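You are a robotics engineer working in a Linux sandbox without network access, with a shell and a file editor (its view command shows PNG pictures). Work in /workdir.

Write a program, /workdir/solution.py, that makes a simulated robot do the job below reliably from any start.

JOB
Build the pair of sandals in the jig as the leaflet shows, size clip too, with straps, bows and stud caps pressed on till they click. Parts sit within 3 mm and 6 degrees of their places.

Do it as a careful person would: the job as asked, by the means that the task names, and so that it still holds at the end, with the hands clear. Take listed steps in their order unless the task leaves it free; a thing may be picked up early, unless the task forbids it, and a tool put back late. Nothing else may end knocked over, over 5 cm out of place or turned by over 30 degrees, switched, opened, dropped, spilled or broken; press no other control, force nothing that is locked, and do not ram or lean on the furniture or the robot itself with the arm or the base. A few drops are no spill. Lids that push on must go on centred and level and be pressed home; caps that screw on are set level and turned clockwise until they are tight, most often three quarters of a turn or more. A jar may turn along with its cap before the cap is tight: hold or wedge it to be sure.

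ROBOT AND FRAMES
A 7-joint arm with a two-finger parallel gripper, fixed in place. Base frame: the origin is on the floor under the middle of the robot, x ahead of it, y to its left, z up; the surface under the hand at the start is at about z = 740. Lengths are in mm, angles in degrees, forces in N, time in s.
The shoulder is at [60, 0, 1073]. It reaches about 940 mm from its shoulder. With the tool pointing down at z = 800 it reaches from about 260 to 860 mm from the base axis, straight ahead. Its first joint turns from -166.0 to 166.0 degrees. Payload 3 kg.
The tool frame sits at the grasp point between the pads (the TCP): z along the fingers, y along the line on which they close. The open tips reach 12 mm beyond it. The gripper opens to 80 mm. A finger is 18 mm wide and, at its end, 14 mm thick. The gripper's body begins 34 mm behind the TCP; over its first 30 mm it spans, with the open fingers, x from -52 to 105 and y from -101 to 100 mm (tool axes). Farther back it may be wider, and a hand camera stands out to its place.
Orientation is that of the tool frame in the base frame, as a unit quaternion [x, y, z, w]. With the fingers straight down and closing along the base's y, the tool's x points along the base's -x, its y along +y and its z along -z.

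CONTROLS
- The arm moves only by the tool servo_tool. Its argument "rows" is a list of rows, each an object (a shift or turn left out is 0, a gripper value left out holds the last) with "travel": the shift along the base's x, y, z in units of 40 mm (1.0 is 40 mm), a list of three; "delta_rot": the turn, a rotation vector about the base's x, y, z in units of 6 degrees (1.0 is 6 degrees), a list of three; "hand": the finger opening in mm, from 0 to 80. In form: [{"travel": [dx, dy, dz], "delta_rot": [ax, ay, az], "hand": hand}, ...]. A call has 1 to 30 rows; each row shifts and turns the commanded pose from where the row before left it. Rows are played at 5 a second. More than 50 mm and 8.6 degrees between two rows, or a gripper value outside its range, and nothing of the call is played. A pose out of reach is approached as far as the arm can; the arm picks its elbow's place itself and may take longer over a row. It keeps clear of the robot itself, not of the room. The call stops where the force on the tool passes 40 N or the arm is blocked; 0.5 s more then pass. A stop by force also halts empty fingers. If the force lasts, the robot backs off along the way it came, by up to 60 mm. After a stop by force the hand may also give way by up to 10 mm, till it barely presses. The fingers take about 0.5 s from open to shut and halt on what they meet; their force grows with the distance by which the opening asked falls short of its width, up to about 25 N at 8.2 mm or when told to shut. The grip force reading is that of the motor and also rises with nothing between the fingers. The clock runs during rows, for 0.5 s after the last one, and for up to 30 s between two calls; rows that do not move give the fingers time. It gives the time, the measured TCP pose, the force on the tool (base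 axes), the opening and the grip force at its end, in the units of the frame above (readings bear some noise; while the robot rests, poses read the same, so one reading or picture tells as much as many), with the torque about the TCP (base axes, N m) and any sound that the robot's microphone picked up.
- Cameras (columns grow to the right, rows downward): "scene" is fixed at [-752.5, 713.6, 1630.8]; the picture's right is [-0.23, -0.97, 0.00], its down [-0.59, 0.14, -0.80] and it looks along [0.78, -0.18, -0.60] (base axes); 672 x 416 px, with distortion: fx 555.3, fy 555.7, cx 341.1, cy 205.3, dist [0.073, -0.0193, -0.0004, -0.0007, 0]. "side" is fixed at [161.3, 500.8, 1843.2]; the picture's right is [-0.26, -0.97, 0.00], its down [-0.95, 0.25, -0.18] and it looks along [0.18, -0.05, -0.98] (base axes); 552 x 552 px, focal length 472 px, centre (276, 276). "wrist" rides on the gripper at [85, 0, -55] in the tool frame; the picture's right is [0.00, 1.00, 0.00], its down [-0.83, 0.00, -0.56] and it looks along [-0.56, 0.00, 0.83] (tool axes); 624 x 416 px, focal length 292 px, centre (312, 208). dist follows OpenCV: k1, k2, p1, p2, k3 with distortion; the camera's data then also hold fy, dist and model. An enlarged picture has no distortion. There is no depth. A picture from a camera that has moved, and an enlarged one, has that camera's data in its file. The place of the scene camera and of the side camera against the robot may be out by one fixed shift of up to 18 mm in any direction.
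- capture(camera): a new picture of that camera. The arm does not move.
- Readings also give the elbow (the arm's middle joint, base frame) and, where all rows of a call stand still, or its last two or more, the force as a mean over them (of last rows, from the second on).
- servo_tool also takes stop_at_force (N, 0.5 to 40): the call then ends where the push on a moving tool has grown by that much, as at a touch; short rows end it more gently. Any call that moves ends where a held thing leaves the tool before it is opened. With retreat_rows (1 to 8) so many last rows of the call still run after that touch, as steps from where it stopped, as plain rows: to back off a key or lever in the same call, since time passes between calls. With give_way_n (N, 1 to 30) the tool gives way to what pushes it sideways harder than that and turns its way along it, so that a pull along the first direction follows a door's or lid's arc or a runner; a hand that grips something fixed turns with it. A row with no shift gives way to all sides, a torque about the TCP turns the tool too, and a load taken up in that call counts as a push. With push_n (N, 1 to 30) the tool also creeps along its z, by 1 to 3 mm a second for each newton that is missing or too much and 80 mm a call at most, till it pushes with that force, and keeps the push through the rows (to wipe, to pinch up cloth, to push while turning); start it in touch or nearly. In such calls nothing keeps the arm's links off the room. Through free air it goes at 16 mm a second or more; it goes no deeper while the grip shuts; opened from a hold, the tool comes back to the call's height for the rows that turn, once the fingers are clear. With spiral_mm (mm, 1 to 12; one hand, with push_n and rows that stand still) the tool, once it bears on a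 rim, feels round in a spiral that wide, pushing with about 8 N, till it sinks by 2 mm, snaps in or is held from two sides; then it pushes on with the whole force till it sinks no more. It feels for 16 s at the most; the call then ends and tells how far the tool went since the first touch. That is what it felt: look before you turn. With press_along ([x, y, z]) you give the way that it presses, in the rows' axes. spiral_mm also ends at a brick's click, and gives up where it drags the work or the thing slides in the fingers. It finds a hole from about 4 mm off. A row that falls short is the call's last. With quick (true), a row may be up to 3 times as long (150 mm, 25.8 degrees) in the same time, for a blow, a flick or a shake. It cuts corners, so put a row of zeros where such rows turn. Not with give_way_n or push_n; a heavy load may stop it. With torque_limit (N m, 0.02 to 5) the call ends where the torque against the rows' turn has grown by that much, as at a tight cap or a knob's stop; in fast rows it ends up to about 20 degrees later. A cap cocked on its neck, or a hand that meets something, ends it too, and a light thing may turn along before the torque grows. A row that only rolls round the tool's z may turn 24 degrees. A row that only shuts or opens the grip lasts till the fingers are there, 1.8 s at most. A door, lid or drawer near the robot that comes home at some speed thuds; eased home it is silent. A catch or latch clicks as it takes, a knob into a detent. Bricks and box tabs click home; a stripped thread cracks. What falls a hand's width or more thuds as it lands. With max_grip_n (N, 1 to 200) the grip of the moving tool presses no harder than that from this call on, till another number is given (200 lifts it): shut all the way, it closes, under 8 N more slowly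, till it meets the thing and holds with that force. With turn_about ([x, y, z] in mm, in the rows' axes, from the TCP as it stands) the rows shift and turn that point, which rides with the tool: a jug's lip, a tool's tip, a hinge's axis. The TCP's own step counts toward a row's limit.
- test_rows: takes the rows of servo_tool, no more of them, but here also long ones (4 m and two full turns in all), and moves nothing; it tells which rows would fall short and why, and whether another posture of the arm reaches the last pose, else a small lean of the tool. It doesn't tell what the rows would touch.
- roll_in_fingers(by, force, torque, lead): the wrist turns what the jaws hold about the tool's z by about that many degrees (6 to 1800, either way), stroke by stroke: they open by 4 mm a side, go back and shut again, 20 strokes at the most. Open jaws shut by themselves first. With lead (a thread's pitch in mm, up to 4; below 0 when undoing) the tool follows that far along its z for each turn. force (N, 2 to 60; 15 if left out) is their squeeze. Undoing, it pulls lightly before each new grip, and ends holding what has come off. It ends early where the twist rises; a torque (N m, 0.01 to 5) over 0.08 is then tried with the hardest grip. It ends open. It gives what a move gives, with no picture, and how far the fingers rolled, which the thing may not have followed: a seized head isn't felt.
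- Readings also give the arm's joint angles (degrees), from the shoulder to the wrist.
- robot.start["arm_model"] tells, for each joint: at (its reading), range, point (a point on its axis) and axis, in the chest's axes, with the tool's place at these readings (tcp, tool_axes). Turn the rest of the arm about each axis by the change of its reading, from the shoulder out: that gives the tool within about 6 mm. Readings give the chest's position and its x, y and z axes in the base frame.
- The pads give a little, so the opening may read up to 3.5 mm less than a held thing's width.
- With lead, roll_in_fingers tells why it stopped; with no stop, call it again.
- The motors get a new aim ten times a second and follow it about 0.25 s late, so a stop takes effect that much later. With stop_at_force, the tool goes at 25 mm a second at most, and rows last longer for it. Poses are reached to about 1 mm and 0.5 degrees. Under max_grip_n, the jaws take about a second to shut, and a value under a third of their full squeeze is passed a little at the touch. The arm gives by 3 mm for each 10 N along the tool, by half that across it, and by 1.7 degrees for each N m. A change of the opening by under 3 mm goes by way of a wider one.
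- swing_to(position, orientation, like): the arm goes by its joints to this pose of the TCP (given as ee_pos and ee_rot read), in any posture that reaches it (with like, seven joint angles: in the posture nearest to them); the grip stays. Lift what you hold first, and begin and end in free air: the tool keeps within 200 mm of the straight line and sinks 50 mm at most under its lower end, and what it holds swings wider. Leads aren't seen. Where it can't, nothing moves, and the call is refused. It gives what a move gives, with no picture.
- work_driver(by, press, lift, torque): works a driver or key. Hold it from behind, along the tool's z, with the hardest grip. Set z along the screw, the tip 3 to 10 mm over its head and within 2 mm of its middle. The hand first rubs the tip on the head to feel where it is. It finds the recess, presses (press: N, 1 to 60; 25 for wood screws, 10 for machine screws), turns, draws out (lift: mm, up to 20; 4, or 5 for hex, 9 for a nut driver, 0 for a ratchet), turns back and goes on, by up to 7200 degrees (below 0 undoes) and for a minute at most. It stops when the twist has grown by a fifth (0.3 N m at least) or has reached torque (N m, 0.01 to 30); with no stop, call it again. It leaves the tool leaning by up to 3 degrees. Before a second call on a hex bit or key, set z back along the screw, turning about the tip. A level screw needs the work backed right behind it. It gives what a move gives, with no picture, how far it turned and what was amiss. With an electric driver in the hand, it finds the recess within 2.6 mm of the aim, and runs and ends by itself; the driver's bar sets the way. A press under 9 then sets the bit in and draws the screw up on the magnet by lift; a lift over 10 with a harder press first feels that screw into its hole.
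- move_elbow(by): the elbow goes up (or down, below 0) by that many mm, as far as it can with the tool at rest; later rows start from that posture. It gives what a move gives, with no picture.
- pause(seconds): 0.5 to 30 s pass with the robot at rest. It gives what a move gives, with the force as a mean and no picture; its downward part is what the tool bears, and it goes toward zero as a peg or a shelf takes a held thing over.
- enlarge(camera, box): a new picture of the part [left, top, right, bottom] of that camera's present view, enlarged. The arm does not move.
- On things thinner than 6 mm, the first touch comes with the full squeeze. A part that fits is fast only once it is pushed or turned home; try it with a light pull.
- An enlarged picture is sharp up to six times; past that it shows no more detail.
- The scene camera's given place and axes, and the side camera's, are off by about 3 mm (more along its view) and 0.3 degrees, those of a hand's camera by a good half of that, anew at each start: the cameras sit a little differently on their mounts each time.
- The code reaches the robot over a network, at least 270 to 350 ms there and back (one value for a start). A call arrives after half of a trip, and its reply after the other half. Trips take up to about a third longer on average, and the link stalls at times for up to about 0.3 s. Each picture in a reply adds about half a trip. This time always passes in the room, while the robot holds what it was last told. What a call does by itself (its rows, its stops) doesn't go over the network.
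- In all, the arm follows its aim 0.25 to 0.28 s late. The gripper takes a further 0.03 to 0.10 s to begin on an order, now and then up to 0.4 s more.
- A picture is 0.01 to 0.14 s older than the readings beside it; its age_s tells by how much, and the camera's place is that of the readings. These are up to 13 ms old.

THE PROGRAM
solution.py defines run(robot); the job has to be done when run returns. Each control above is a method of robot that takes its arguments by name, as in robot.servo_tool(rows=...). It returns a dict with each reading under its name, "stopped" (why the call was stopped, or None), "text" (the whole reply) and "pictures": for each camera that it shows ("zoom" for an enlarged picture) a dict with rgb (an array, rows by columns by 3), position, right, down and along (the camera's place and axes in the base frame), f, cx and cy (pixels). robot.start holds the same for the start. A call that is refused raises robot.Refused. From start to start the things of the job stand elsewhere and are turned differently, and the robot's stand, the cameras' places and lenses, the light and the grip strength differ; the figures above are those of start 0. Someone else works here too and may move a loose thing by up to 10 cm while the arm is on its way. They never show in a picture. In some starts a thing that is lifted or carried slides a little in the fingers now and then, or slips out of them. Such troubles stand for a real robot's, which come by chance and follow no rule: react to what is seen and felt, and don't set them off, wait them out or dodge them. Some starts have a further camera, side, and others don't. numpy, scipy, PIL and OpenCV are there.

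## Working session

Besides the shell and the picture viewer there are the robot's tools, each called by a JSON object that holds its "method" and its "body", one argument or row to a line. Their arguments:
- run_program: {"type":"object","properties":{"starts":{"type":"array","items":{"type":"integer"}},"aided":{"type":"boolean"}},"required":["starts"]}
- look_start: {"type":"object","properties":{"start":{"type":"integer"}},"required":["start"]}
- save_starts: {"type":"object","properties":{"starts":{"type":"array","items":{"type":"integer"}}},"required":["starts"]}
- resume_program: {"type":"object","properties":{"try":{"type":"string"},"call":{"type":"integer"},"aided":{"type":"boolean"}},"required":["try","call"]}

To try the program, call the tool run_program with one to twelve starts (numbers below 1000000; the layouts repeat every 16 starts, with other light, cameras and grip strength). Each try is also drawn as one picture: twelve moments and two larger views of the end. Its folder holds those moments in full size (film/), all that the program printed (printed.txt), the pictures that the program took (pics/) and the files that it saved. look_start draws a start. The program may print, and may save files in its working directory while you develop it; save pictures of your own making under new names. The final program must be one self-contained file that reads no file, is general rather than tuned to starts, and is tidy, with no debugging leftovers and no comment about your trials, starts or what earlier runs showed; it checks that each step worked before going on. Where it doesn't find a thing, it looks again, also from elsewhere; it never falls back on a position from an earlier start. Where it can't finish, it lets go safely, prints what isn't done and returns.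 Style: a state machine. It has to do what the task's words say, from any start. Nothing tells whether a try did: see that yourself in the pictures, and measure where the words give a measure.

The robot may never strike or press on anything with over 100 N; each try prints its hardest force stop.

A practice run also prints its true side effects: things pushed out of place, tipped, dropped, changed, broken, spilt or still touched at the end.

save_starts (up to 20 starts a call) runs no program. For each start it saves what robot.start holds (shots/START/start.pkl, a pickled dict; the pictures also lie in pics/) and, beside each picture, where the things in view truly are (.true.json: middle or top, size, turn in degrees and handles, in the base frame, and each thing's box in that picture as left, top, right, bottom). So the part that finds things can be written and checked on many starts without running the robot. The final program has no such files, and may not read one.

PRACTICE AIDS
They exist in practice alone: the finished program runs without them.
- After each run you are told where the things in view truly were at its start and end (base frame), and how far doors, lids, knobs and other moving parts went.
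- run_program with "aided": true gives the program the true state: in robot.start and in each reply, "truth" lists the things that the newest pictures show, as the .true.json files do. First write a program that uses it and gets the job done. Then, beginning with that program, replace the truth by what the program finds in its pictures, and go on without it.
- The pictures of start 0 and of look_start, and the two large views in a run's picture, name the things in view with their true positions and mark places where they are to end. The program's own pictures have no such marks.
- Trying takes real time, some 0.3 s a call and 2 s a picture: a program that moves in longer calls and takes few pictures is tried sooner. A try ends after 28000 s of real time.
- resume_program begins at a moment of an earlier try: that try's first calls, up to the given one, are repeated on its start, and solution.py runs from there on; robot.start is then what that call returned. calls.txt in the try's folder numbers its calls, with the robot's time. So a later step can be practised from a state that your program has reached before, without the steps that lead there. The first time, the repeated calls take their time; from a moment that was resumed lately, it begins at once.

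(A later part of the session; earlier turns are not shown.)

```bash
cd /workdir && ls && wc -l src/*.py && cat src/c_plan.py
```

```text
build.py
dev
pics
runs
shots
solution.py
src
src_015
src_017
src_028
src_031
src_032
src_034
start0
t0.py
t1.py
t2.py
   438 src/a_shapes.py
   471 src/b_vision.py
   533 src/c_plan.py
   207 src/d_hand.py
   527 src/e_machine.py
   137 src/z_debug.py
  2313 total

# ---------------------------------------------------------------- the bench

@dataclass(eq=False)
class Part:
    shape: Shape
    frame: np.ndarray
    sure: bool = False
    clicked: bool = False
    hemmed_in: bool = False
    failures: int = 0

    @property
    def middle(self):
        return self.shape.middle(self.frame)

    @property
    def solids(self):
        return self.shape.placed(self.frame)


def solids_of(parts):
    return [solid for part in parts for solid in part.solids]


def widen(image, cells):
    return cv2.dilate(image, cv2.getStructuringElement(cv2.MORPH_ELLIPSE, (2 * cells + 1,) * 2))


class Bench:
    """A plan of the table round the jig: where it is bare, and how high its fixtures stand."""

    CELL = 2.
    CORNER = np.array([-700., -400.])
    CELLS = (475, 700)
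    WORK_HALF = 530.
    PLATE_TOP, RACK_TOP, RAIL_TOP, PEG_TOP, UNKNOWN_TOP = 7., 16., 20., 45., 110.
    LEVELS = np.array([0, PLATE_TOP, JIG_TOP, RACK_TOP, RAIL_TOP])
    LEAFLET_HALF, LEAFLET_DEPTH, LEAFLET_TOP, LEAFLET_SLOPE = 211., 260., 275., 2.2

    def __init__(self, jig):
        self.jig, self.table = jig, jig[2, 3]
        self.to_jig = inv(jig)
        row, column = np.indices(self.CELLS, np.float32)
        self.x, self.y = column * self.CELL + self.CORNER[0], row * self.CELL + self.CORNER[1]
        self.fixed = np.where(self.y > 170, self.LEAFLET_TOP, self.UNKNOWN_TOP).astype(np.float32)
        self.bare, self.top, self.usable = np.zeros((3,) + self.CELLS, np.uint8)
        self.brink = np.zeros(self.CELLS, np.float32)  # 1 at the table's edge, 0 well away from it
        self.leaflet, self.screens, self.racks, self.rails = None, [], [], []

    def cells(self, points):
        return (apply(self.to_jig, points)[..., :2] - self.CORNER) / self.CELL

    def may_hold(self, points):
        return sample(self.usable, self.cells(points), False) > 0

    def backdrop(self, view):
        """The mask of where a picture has the table behind it."""
        coarse = np.dstack(np.meshgrid(*(np.arange(1.5, size, 4) for size in view.size)))
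        mask = sample(self.top, self.cells(view.on_level(coarse, self.table)), False)
        return cv2.resize(cv2.erode(mask, np.ones((3, 3), np.uint8)), view.size, interpolation=cv2.INTER_NEAREST)

    def bears(self, thing):
        """Whether a thing could rest so: on the table, or over something that stands on it, and not in the jig."""
        points = apply(thing.frame, thing.shape.probes[0][1])
        lift, local = thing.shape.bottom(thing.frame) - self.table, apply(self.to_jig, points)
        afloat = lift > 10 and sample(self.bare, self.cells(points), False).mean() > .8
        in_jig = ((abs(local[:, :2]).max(1) < JIG_HALF - 4) & (local[:, 2] < JIG_TOP - 6)).any()
        return -4 < lift < 75 and self.may_hold(thing.shape.middle(thing.frame)) and not afloat and not in_jig

    def under(self, frame):
        """The level pose on the table right under a pose."""
        local = self.to_jig @ frame
        return self.jig @ shift(*local[:2, 3]) @ turn(z=np.degrees(np.arctan2(local[1, 0], local[0, 0])))

    def stamp(self, heights, solids):
        for solid in solids:
            corners = self.cells(solid)
            low = np.maximum(corners.min(0).astype(int) - 1, 0)
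            patch = heights[low[1]:max(int(corners[:, 1].max()) + 2, 0), low[0]:max(int(corners[:, 0].max()) + 2, 0)]
            if patch.size:
                top = np.zeros_like(patch)
                cv2.fillConvexPoly(top, cv2.convexHull(np.round((corners - low) * 16).astype(np.int32)),
                                   float(apply(self.to_jig, solid)[:, 2].max()), shift=4)
                np.maximum(patch, top, out=patch)
        return heights

    def footprint(self, solids, cells=0):
        return widen(self.stamp(np.zeros(self.CELLS, np.float32), solids), cells) > 0

    def shown(self, views, colour, z=0., where=...):
        """How many pictures show the colour at each cell, at a height, and how many show the cell at all."""
        x, y = self.x[where], self.y[where]
        places = apply(self.jig, np.stack([x, y, np.full_like(x, z)], -1))
        shown, seen = np.zeros((2,) + x.shape, np.float32)
        for view in views:
            pixels = view.project(places)
            clear = sample(view.layer('open'), pixels, False)
            shown += clear * (sample(view.layer(colour), pixels, False) > .5)
            seen += clear
        return shown, seen

    def chart_table(self, views):
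        """Finds the table's extent and the leaflet on it."""
        shown, seen = self.shown(views, 'table')
        self.bare = cv2.morphologyEx((shown > 0).astype(np.uint8), cv2.MORPH_OPEN, np.ones((3, 3), np.uint8))
        broad = cv2.morphologyEx((shown > .6 * seen).astype(np.uint8), cv2.MORPH_OPEN, np.ones((11, 11), np.uint8))
        self.top = top = np.zeros_like(self.bare)
        if broad.any():
            cv2.fillConvexPoly(top, cv2.convexHull(cv2.findNonZero(broad)), 1)
        self.brink = np.maximum(1 - cv2.distanceTransform(top, cv2.DIST_L2, 5) / 140, 0)
        paper = (self.shown(views, 'white', 4)[0] - shown) / np.maximum(seen, 1) * widen(top, 4)
        self.chart_leaflet(paper)
        self.usable = widen(top, 2) & (True if self.leaflet is None else self.leaflet == 0)

    def chart_leaflet(self, paper):
        """Finds the leaflet, which stands like a tent, by the long edge along which paper meets the table."""
        def local(x, y, angle):
            c, s = np.cos(np.radians(angle)), np.sin(np.radians(angle))
            return c * x + s * y, c * y - s * x

        x, y = np.meshgrid(np.arange(-130, 131) * self.CELL, np.arange(-60, 61) * self.CELL)
        best = (.45, None, None)
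        for angle in np.arange(-24, 24.1, 1.5):
            along, behind = local(x, y, angle)
            sheet = (abs(along) < self.LEAFLET_HALF) & (behind > 0)
            pattern = (abs(along) < self.LEAFLET_HALF + 30) * (abs(behind) < 14) * np.where(sheet, 1., -1.)
            score = cv2.filter2D(paper, -1, pattern / abs(pattern).sum(), borderType=cv2.BORDER_CONSTANT)
            score *= (self.y > JIG_HALF) & (self.y < 330)
            if score.max() > best[0]:
                best = (score.max(), score.argmax(), angle)
        _, cell, angle = best
        if cell is None:
            return
        x, y = self.x.flat[cell], self.y.flat[cell]
        along, behind = local(self.x - x, self.y - y, angle)
        inside = (abs(along) < self.LEAFLET_HALF + 2) & (behind < self.LEAFLET_DEPTH)
        self.leaflet = (inside * np.clip((behind + 4) * self.LEAFLET_SLOPE, 0, self.LEAFLET_TOP)).astype(np.float32)
        gable = [(0, 0), (self.LEAFLET_DEPTH / 2, self.LEAFLET_TOP), (self.LEAFLET_DEPTH, 0)]
        tent = prism(gable, -self.LEAFLET_HALF, self.LEAFLET_HALF, axis=0)
        self.screens = [apply(self.jig @ shift(x, y) @ turn(z=angle), tent)]

    def chart_racks(self, parts):
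        """Places the racks by the parts that are still in them: a rail on a plate for each sole, a peg by each strap."""
        for part in parts:
            lift, upright = part.frame[2, 3] - self.table, part.frame[2, 2] > .95
            place = self.under(part.shape.twin_nearest(part.frame, self.jig))
            if part.shape is INSTEP_STRAP and upright and lift < 12:
                self.racks.append(apply(place, prism(circle(8, -84, -34), self.PEG_TOP)))
            elif part.shape.side and upright and lift > 16:
                plate = prism(oblong(56 if part.shape.name == 'midsole' else 36, 61, y=-2.7), self.PLATE_TOP)
                self.racks += [apply(place, plate), apply(place, prism(oblong(13, 46, y=-2.7), self.RAIL_TOP))]
                self.rails += [place @ shift(0, -2.7, self.RAIL_TOP) @ turn(z=angle) for angle in (0, 180)]

    def chart_fixtures(self, views, parts):
        """Gives a height to all that is neither bare table nor a part."""
        shown, seen = self.shown(views, 'cork', 12)
        wood = cv2.morphologyEx((shown > .7 * seen).astype(np.uint8), cv2.MORPH_CLOSE, np.ones((13, 13), np.uint8))
        wood &= ~self.footprint(solids_of(part for part in parts if part.shape.side) + self.racks, 5)
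        wood &= ~self.footprint(JIG.placed(self.jig), 2)
        wood = cv2.morphologyEx(wood, cv2.MORPH_OPEN, np.ones((3, 3), np.uint8))
        heights = self.stamp(wood * np.float32(self.RACK_TOP), JIG.placed(self.jig) + self.racks)
        if self.leaflet is not None:
            heights = np.maximum(heights, self.leaflet)
        unknown = (self.usable > 0) & (self.bare == 0) & (widen(heights, 4) == 0) & ~self.footprint(solids_of(parts), 4)
        unknown &= cv2.erode(self.usable, np.ones((9, 9), np.uint8)) > 0
        unknown = cv2.morphologyEx(unknown.astype(np.uint8), cv2.MORPH_OPEN, np.ones((3, 3), np.uint8)) > 0
        for z in np.arange(5, (self.LEAFLET_TOP if self.leaflet is None else self.UNKNOWN_TOP) + 10, 10):
            heights[unknown] = z
            unknown[unknown] = self.shown(views, 'table', z, unknown)[0] == 0
        self.fixed = heights

    def near_jig(self, thing):
        return abs((self.to_jig @ thing.frame)[:2, 3]).max() < JIG_HALF + 75

    def on_jig(self, part):
        return (abs(apply(self.to_jig @ part.frame, part.shape.corners)[:, :2]).max(1) < JIG_HALF - 4).any()


BODY_SKIN = skin(HAND_SOLIDS, 13)
FOREARM_SKIN = skin(FOREARM_SOLIDS, 20)
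HAND_CORNERS = np.vstack(HAND_SOLIDS)
FINGER_SKIN = skin(finger_solids(0)[:2], 4.5)


class Terrain:
    """The heights of the fixtures and of some parts, and how the hand stands to them."""

    BODY_GAP = 4.

    def __init__(self, bench, arm, parts):
        self.bench, self.arm = bench, arm
        self.exact = bench.stamp(bench.fixed.copy(), solids_of(parts))
        self.tight, self.roomy, self.wide = (widen(self.exact, cells) for cells in (1, 4, 10))

    def depth(self, heights, frames, points):
        """How deep the deepest of the points lies under the surface, for each frame."""
        depths = [np.zeros(0)]
        for first in range(0, len(frames), 200):
            local = apply(self.bench.to_jig @ frames[first:first + 200], points)
            cells = (local[..., :2] - Bench.CORNER) / Bench.CELL
            depths.append((sample(heights, cells, False) - local[..., 2]).max(1))
        return np.concatenate(depths)

    @staticmethod
    def fingers(*openings):
        return np.vstack(mirrored([FINGER_SKIN + (0, opening / 2, 0) for opening in openings], (1, -1, 1)))

    def forearm_depth(self, tools):
        return self.depth(self.wide, self.arm.posture(tools).wrist, FOREARM_SKIN)

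    def lift_to_clear(self, tools, openings, gap):
        """How far each tool pose must rise for the fingers to work freely, and for them to have room to spare."""
        fingers = self.fingers(*openings)
        body = np.maximum(self.depth(self.roomy, tools, BODY_SKIN), self.forearm_depth(tools)) + self.BODY_GAP
        return (np.maximum(self.depth(self.tight, tools, fingers) + gap, body),
                np.maximum(self.depth(self.roomy, tools, fingers) + gap, body + 6))

    def lift_to_grip(self, tools, hold):
        return self.lift_to_clear(tools, (hold.width + hold.leeway, hold.opening + 1), hold.gap)

    def lift_to_pass(self, tools, load=None):
        """How far each tool pose must rise to pass well over everything."""
        points = [BODY_SKIN, self.fingers(10, 45, 80)] + ([] if load is None else [load])
        depth = self.depth(np.maximum(self.wide, 38), tools, np.vstack(points))
        return np.maximum(depth, self.forearm_depth(tools)) + 18

    def hides(self, point, eyes):
        """Whether something stands between a point and each eye."""
        rays = point + unit(eyes - point)[:, None] * np.arange(8, 160, 4.)[:, None]
        return (sample(self.exact, self.bench.cells(rays), False) > rays[..., 2] - self.bench.table).any(1)

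    def ways_out(self, shape, frame):
        """Level shifts that would slide a part to where there is more room, the best first."""
        bench = self.bench
        heading, length = np.meshgrid(np.arange(0, 360, 15), np.arange(4, 49, 4), indexing='ij')
        ways = (turn(z=heading) @ shift(length))[..., :3, 3]
        points = ways[..., None, :] + apply(frame, shape.skin)
        cells = bench.cells(points)
        jammed = np.clip(sample(self.exact, cells, False) + bench.table - points[..., 2], 0, 4).mean(-1)
        clutter = cv2.GaussianBlur(np.where(bench.usable, np.minimum(self.exact, 80), 80), (0, 0), 14)
        reach = norm((shape.middle(frame) + ways - self.arm.shoulder)[..., :2], axis=-1)
        costs = (40 * np.maximum.accumulate(jammed - np.minimum.accumulate(jammed, 1), 1) + 10 * jammed
                 + sample(clutter, cells).mean(-1) + .03 * np.maximum(abs(reach - 560) - 70, 0))
        good = (length >= 16) & bench.may_hold(points).all(-1)
        return ways[good][np.argsort(costs[good])]

    def free_spots(self, radius):
        """Places on the bare table, in easy reach, with room round them."""
        bench = self.bench
        room = cv2.distanceTransform(bench.usable & (self.exact == 0), cv2.DIST_L2, 5) * Bench.CELL
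        base = apply(bench.to_jig, self.arm.shoulder)
        reach = np.hypot(bench.x - base[0], bench.y - base[1])
        merit = np.minimum(room, radius + 35) - .2 * np.maximum(abs(reach - 560) - 70, 0) - .02 * abs(bench.x)
        merit -= .5 * np.maximum(180 - np.maximum(abs(bench.x), abs(bench.y)), 0) + 15 * bench.brink
        merit[(room < min(radius, 38) + 6) | (abs(bench.x) > 430)] = -np.inf
        spots = []
        while len(spots) < 8 and np.isfinite(merit.max()):
            x, y = bench.x.flat[merit.argmax()], bench.y.flat[merit.argmax()]
            spots.append(apply(bench.jig, (x, y, 0)))
            merit[np.hypot(bench.x - x, bench.y - y) < 90] = -np.inf
        return spots


# ---------------------------------------------------------------- reach and grips

Posture = namedtuple('Posture', 'wrist span flex twist roll')


class Arm:
    """Which tool poses the arm takes with ease, elbow up and wrist not flipped."""

    UPPER, FORE, WRIST_OFFSET, HAND = 326.6, 392.8, 88., 207.

    def __init__(self, start):
        model = start['arm_model']
        self.shoulder = np.array(start['chest position']) + np.array(model['point'][0]) @ np.array(start['chest axes'])
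        self.roll_range = np.array(model['range'][6])

    def bearing(self, point):
        offset = point - self.shoulder
        return np.degrees(np.arctan2(offset[..., 1], offset[..., 0]))

    def polar(self, tools):
        """Bearing, radius, height, lean about two level axes, and the spin within the wrist's range."""
        place = tools[..., :3, 3]
        bearing = self.bearing(place)
        local = turn(z=-bearing) @ tools
        lean_x, lean_y, _ = np.moveaxis(tipping(-UP, local[..., :3, 2]), -1, 0)
        level = turn(-lean_x, -lean_y) @ local
        spin = wrap(np.degrees(np.arctan2(-level[..., 1, 0], -level[..., 0, 0])), -180 - self.roll_range.mean())
        return np.array([bearing, norm((place - self.shoulder)[..., :2], axis=-1), place[..., 2], lean_x, lean_y, spin])

    def posture(self, tools):
        """For each pose: the frame of the forearm's end, its distance from the shoulder and the wrist's angles."""
        axis, back = tools[..., :3, 2], -tools[..., :3, 0]
        flange = tools[..., :3, 3] - self.HAND * axis - self.shoulder
        forearm = outward = unit(flange * (1, 1, 0))
        for _ in range(4):
            hinge = unit(np.cross(forearm, axis))
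            hinge = hinge * np.sign(dot(hinge, np.cross(UP, outward)))[..., None]
            offset = np.cross(axis, hinge)
            wrist = flange - self.WRIST_OFFSET * offset
            span, outward = norm(wrist, axis=-1), unit(wrist * (1, 1, 0))
            bend = np.arccos(np.clip((self.FORE ** 2 + span ** 2 - self.UPPER ** 2) / (2 * self.FORE * span), -1, 1))
            slope = (np.arcsin(wrist[..., 2] / span) - bend - np.radians(12.1))[..., None]
            forearm = outward * np.cos(slope) + UP * np.sin(slope)
        flex = np.degrees(np.arctan2(dot(forearm, offset), dot(forearm, axis)))
        twist = np.degrees(np.arccos(np.clip(dot(hinge, np.cross(UP, outward)), -1, 1)))
        roll = np.degrees(np.arctan2(dot(np.cross(offset, back), axis), dot(offset, back)))
        frame = pose(wrist + self.shoulder, np.stack([forearm, hinge, np.cross(forearm, hinge)], -1))
        return Posture(frame, span, flex, twist, roll)

    def strain(self, tools):
        """A cost for each pose; infinite where it is out of reach."""
        wrist, span, flex, twist, roll = self.posture(tools)
        spin, middle = self.polar(tools)[5], self.roll_range.mean()
        roll = wrap(roll, -spin - 180)
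        spare = np.ptp(self.roll_range) / 2 - np.maximum(abs(roll - middle), abs(spin + middle))
        possible = ((span < 716) & (norm(wrist[..., :2, 3] - self.shoulder[:2], axis=-1) > 180)
                    & (norm(tools[..., :2, 3], axis=-1) > 280) & (flex > 8) & (flex < 165) & (twist < 80) & (spare > 12))
        cost = ((np.maximum(span - 680, 0) / 14) ** 2 + (twist / 60) ** 2 + (np.maximum(25 - flex, 0) / 8) ** 2
                + (np.maximum(40 - spare, 0) / 14) ** 2 + abs(roll) / 120)
        return np.where(possible, cost, np.inf)

    def sweep(self, start, end):
        """Poses from one to the other, round the shoulder, rolling the way that the wrist allows."""
        ends = self.polar(start), self.polar(end)
        change = ends[1] - ends[0]
        change[0] = wrap(change[0])
        length = norm([np.radians(change[0]) * max(ends[0][1], ends[1][1]), change[1], change[2]])
        angle = abs(change[0] + change[5]) + norm(change[3:5])
        share = np.linspace(0, 1, int(max(length / 36, angle / 7)) + 2)
        bearing, radius, z, lean_x, lean_y, spin = (ends[0] + np.outer(share, change)).T
        return (shift(*self.shoulder[:2]) @ turn(z=bearing) @ shift(radius, 0, z) @ turn(lean_x, lean_y)
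                @ turn(z=spin) @ DOWN)


def way_out(tools):
    """The direction nearest to straight up in which the fingers can leave what lies between them."""
    closing = tools[..., :3, 1]
    return unit(UP - closing * closing[..., 2:])


def lean_cost(tools):
    lean = 180 - tilt(tools)
    return np.where((lean < 72) & (abs(tools[..., 2, 1]) < .7), (lean / 25) ** 2, np.inf)


Grip = namedtuple('Grip', 'cost hold tool grasp')
Grip.__doc__ = 'A way to pick a part: the tool pose in the base frame, and in the frame of the part.'
Laying = namedtuple('Laying', 'cost stop grip tool')
Laying.__doc__ = 'A way to lay a part down: the number of its resting pose, the grip, and the tool pose to let go at.'


class Planner:
    """Chooses how to grip a part so that it can be seated, at once or after laying it down."""

    DETOUR = 14.

    def __init__(self, terrain, shape, seat, accept):
        self.arm, self.terrain, self.shape, self.seat, self.accept = terrain.arm, terrain, shape, seat, accept
        self.overtravel = shift(z=0 if shape.side else -2)
        self.numbers, flip, pitch, aside = grid(range(len(shape.holds)), (0, 180), range(-180, 180, 5),
                                                (0, -4, 4, -6, 6))
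        self.firm = np.array([hold.seats for hold in shape.holds])[self.numbers] & (abs(aside) < 5)
        holds = np.array([hold.frame for hold in shape.holds])[self.numbers]
        self.grasps = holds @ turn(z=flip) @ DOWN @ turn(y=pitch) @ shift(aside, 0, -4)

    @cached_property
    def seating(self):
        """The costs, grasps and holds with which the part can be pressed home."""
        numbers = self.numbers[self.firm]
        costs, _, grasps = self.fit(self.overtravel @ self.seat, self.grasps[self.firm], numbers)
        able = np.isfinite(costs)
        return costs[able], grasps[able], numbers[able]

    def fit(self, frame, grasps, numbers):
        """Backs each grasp off till the hand is free of its surroundings; gives costs, tool poses and grasps."""
        twins = (frame @ self.shape.twins)[:, None]
        tools = twins @ grasps
        costs = self.arm.strain(tools) + lean_cost(tools)
        for number, hold in enumerate(self.shape.holds):
            chosen = np.isfinite(costs) & (numbers == number)
            some = tools[chosen]
            lift, comfort = (np.maximum(need, 0) for need in self.terrain.lift_to_grip(some, hold))
            way = way_out(some)
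            tools[chosen] = pose(way * (lift / way[:, 2])[:, None]) @ some
            costs[chosen] += np.where(lift < 14, .02 * lift ** 2 + .5 * np.minimum(comfort - lift, 6), np.inf)
        best = costs.argmin(0), np.arange(len(grasps))
        return costs[best], tools[best], (inv(twins) @ tools)[best]

    def firmness(self, grasp, hold):
        """The cost of a grasp in itself: off the middle of the pads, or with the part in the hand's way."""
        x, _, z = apply(inv(grasp), hold.point)
        z += abs(hold.axis @ grasp[:3, 2]) * hold.width / 2
        points = apply(inv(grasp), self.shape.skin)
        across, aside, ahead = abs(points[:, 0]), abs(points[:, 1]), points[:, 2]
        gap = hold.opening / 2 - 2 if hold.skew else hold.width / 2 + 1.5
        in_way = (across < 10) & (ahead < 12.5) & (aside > gap) & (aside < hold.opening / 2 + 19)
        in_way |= (across < 55) & (ahead < -31)
        if z > 11.2 or abs(x) > 7.5 or in_way.any():
            return np.inf
        return hold.cost + .1 * (x ** 2 + (z - 4) ** 2)

    def grips(self, frame, extra, grasps, numbers):
        costs, tools, grasps = self.fit(frame, grasps, numbers)
        grips = [Grip(cost + self.firmness(grasp, self.shape.holds[number]), self.shape.holds[number], tool, grasp)
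                 for cost, tool, grasp, number in zip(costs + extra, tools, grasps, numbers) if np.isfinite(cost)]
        return sorted((grip for grip in grips if np.isfinite(grip.cost)), key=lambda grip: grip.cost)

    def direct_grips(self, frame):
        return self.grips(frame, *self.seating)

    def any_grips(self, frame):
        """Grips that lift the part at all; askew only if there are hardly any others."""
        grips = self.grips(frame, 0, self.grasps, self.numbers)
        for number, hold in enumerate(self.shape.holds if len(grips) < 8 else []):
            own, up = self.numbers == number, frame[2, :3]
            listing = tipping(hold.axis, unit(hold.axis - up * (up @ hold.axis)))
            swings = [unit(listing) * angle for angle in np.unique(np.minimum(norm(listing), (6, 12, 18))) if angle > 1]
            swings += [up * hold.skew * share for share in (-1, -.5, .5, 1) if hold.skew]
            for swing in swings:
                askew = about(hold.point, turn(*swing))
                found = self.grips(frame, norm(swing) / 4, askew @ self.grasps[own], self.numbers[own])
                grips += [grip._replace(grasp=inv(askew) @ grip.grasp) for grip in found]
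        return sorted(grips, key=lambda grip: grip.cost)

    def pressing_costs(self, tools, hold, slack):
        """The costs of tool poses that have the part in its seat; infinite where the hand lacks room to press."""
        lift, comfort = self.terrain.lift_to_grip(self.overtravel @ tools, hold)
        return np.where(lift > slack, np.inf, self.arm.strain(tools) + lean_cost(tools) + .5 * np.clip(comfort, 0, 6))

    def seated_tool(self, grasp, hold, slack):
        """The easiest tool pose that has the part in its seat, or None."""
        tools = self.seat @ self.shape.twins @ grasp
        costs = self.pressing_costs(tools, hold, slack)
        return next((tools[k] for k in np.argsort(costs)[:4] if np.isfinite(costs[k]) and self.accept(tools[k])), None)

    @cached_property
    def stops(self):
        """All the ways in which the part could lie on a free piece of table or a free rail."""
        shape, bench = self.shape, self.terrain.bench
        places = [pose(spot) @ turn(z=heading) for spot in self.terrain.free_spots(shape.radius)
                  for heading in range(0, 360, 20)]
        places += [rail @ turn(z=heading) for rail in bench.rails for heading in shape.perches]
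        rests = pose(-np.c_[shape.middle(shape.rests)[:, :2], shape.bottom(shape.rests)]) @ shape.rests
        frames = (np.reshape(places, (-1, 1, 4, 4)) @ rests).reshape(-1, 4, 4)
        return frames[(self.terrain.depth(self.terrain.roomy, frames, shape.skin) < 1)
                      & bench.may_hold(apply(frames, shape.probes[0][1])).all(1)]

    def ways_to_lay(self, grips):
        """The ways to lay the part down from any of the grips, the cheapest first."""
        shape, stops, bench = self.shape, self.stops, self.terrain.bench
        twins = shape.twins[::max(1, len(shape.twins) // 4)]
        stages, places = shape.stage(stops), shape.middle(stops)
        stop_costs = 30 * stages + 12 * sample(bench.brink, bench.cells(places))
        ways = []
        for grip in grips[::len(grips) // 50 + 1]:
            for error in range(-56, 57, 14):
                tools = stops[:, None] @ twins @ grip.grasp @ turn(y=error)
                stop, twin = np.nonzero((tools[..., 2, 2] < -.3) & (shape.basins[stages] >= abs(error))[:, None])
                tools = tools[stop, twin]
                tools = shift(z=shape.bottom(stops[stop]) - shape.bottom(tools @ inv(grip.grasp))) @ tools
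                costs = grip.cost + self.arm.strain(tools) + lean_cost(tools) + abs(error) / 2 + stop_costs[stop]
                costs += norm(places[stop] - grip.tool[:3, 3], axis=1) / 150
                good = np.isfinite(costs) & (apply(tools, HAND_CORNERS)[..., 2].min(1) > bench.table + 2)
                ways += map(Laying, costs[good], stop[good], [grip] * good.sum(), tools[good])
        return sorted(ways, key=lambda way: way.cost)[:3000]

    def best_way(self, ways, onward_cost, most_stops=200):
        """The way of laying down that is cheapest together with what must follow it, or None."""
        best, onward = None, {}
        for way in ways:
            if best and way.cost + 4 >= best.cost or len(onward) >= most_stops:
                break
            lift = self.terrain.lift_to_grip(way.tool[None], way.grip.hold)[0][0]
            if lift > 3:
                continue
            if way.stop not in onward:
                onward[way.stop] = onward_cost(self.stops[way.stop])
            cost = way.cost + onward[way.stop]
            if cost < (best.cost - 1 if best else np.inf) and self.accept(way.tool) and self.accept(way.grip.tool):
                best = way._replace(cost=cost, tool=shift(z=max(lift - way.grip.hold.gap, 0)) @ way.tool)
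        return best

    def lay_down(self, grips, frame, anyhow=True):
        """How to lay a part that lay so where it can be picked for its seat, or else a stage nearer to that.

        If it must go down anyhow: where it can be brought to that next, or else wherever it is easiest.
        """
        def progress(stop):
            direct = self.direct_grips(stop)
            return direct[0].cost if direct else 60 if self.shape.stage(stop) < self.shape.stage(frame) else np.inf

        def prospect(stop):
            return 0 if self.lay_down(self.any_grips(stop), stop, anyhow=False) else np.inf

        ways = self.ways_to_lay(grips)
        best = self.best_way(ways, progress)
        if best or not anyhow:
            return best
        return self.best_way(ways[::7], prospect, 40) or self.best_way(ways, lambda stop: 0)

    def choose(self, frame, to_seat):
        """The grip for a part that lies so, and whether it goes to its seat in that grip."""
        direct = self.direct_grips(frame)[:8] if to_seat else []
        direct = next((grip for grip in direct if self.accept(grip.tool)
                       and self.seated_tool(grip.grasp, grip.hold, .5) is not None), None)
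        if direct and direct.cost < self.DETOUR + 8:
            return direct, True
        detour = self.lay_down(self.any_grips(frame), frame, anyhow=not direct)
        if detour and (not direct or detour.cost + self.DETOUR <= direct.cost):
            return detour.grip, False
        return direct, True

    def shove(self, frame):
        """A tool pose that has the shut fingertips on top of the part, and a way to slide it; or None."""
        shape, points = self.shape, apply(frame, self.shape.skin)
        spots = spread_out(points * (1, 1, 0), 30)
        spots[:, 2] = np.where(norm((points - spots[:, None])[..., :2], axis=-1) < 8, points[:, 2], 0).max(1)
        spot, spin, pitch = grid(range(len(spots)), range(0, 360, 20), range(-48, 49, 12))
        tools = pose(spots[spot]) @ turn(z=spin) @ DOWN @ turn(y=pitch) @ shift(8 * np.sign(pitch), 0, -TIP)
        off_centre = norm((spots - shape.middle(frame))[spot, :2], axis=1) / shape.radius
        costs = self.arm.strain(tools) + lean_cost(tools) + 8 * off_centre
        for way in self.terrain.ways_out(shape, frame)[:40:3]:
            able = np.isfinite(costs + self.arm.strain(pose(way) @ tools))
            for share in (0, .5, 1):
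                able[able] = self.terrain.lift_to_clear(pose(share * way) @ tools[able], [2], 1)[0] < 0
            for tool in tools[able][np.argsort(costs[able])[:3]]:
                if self.accept(tool):
                    return tool, way
        return None
```

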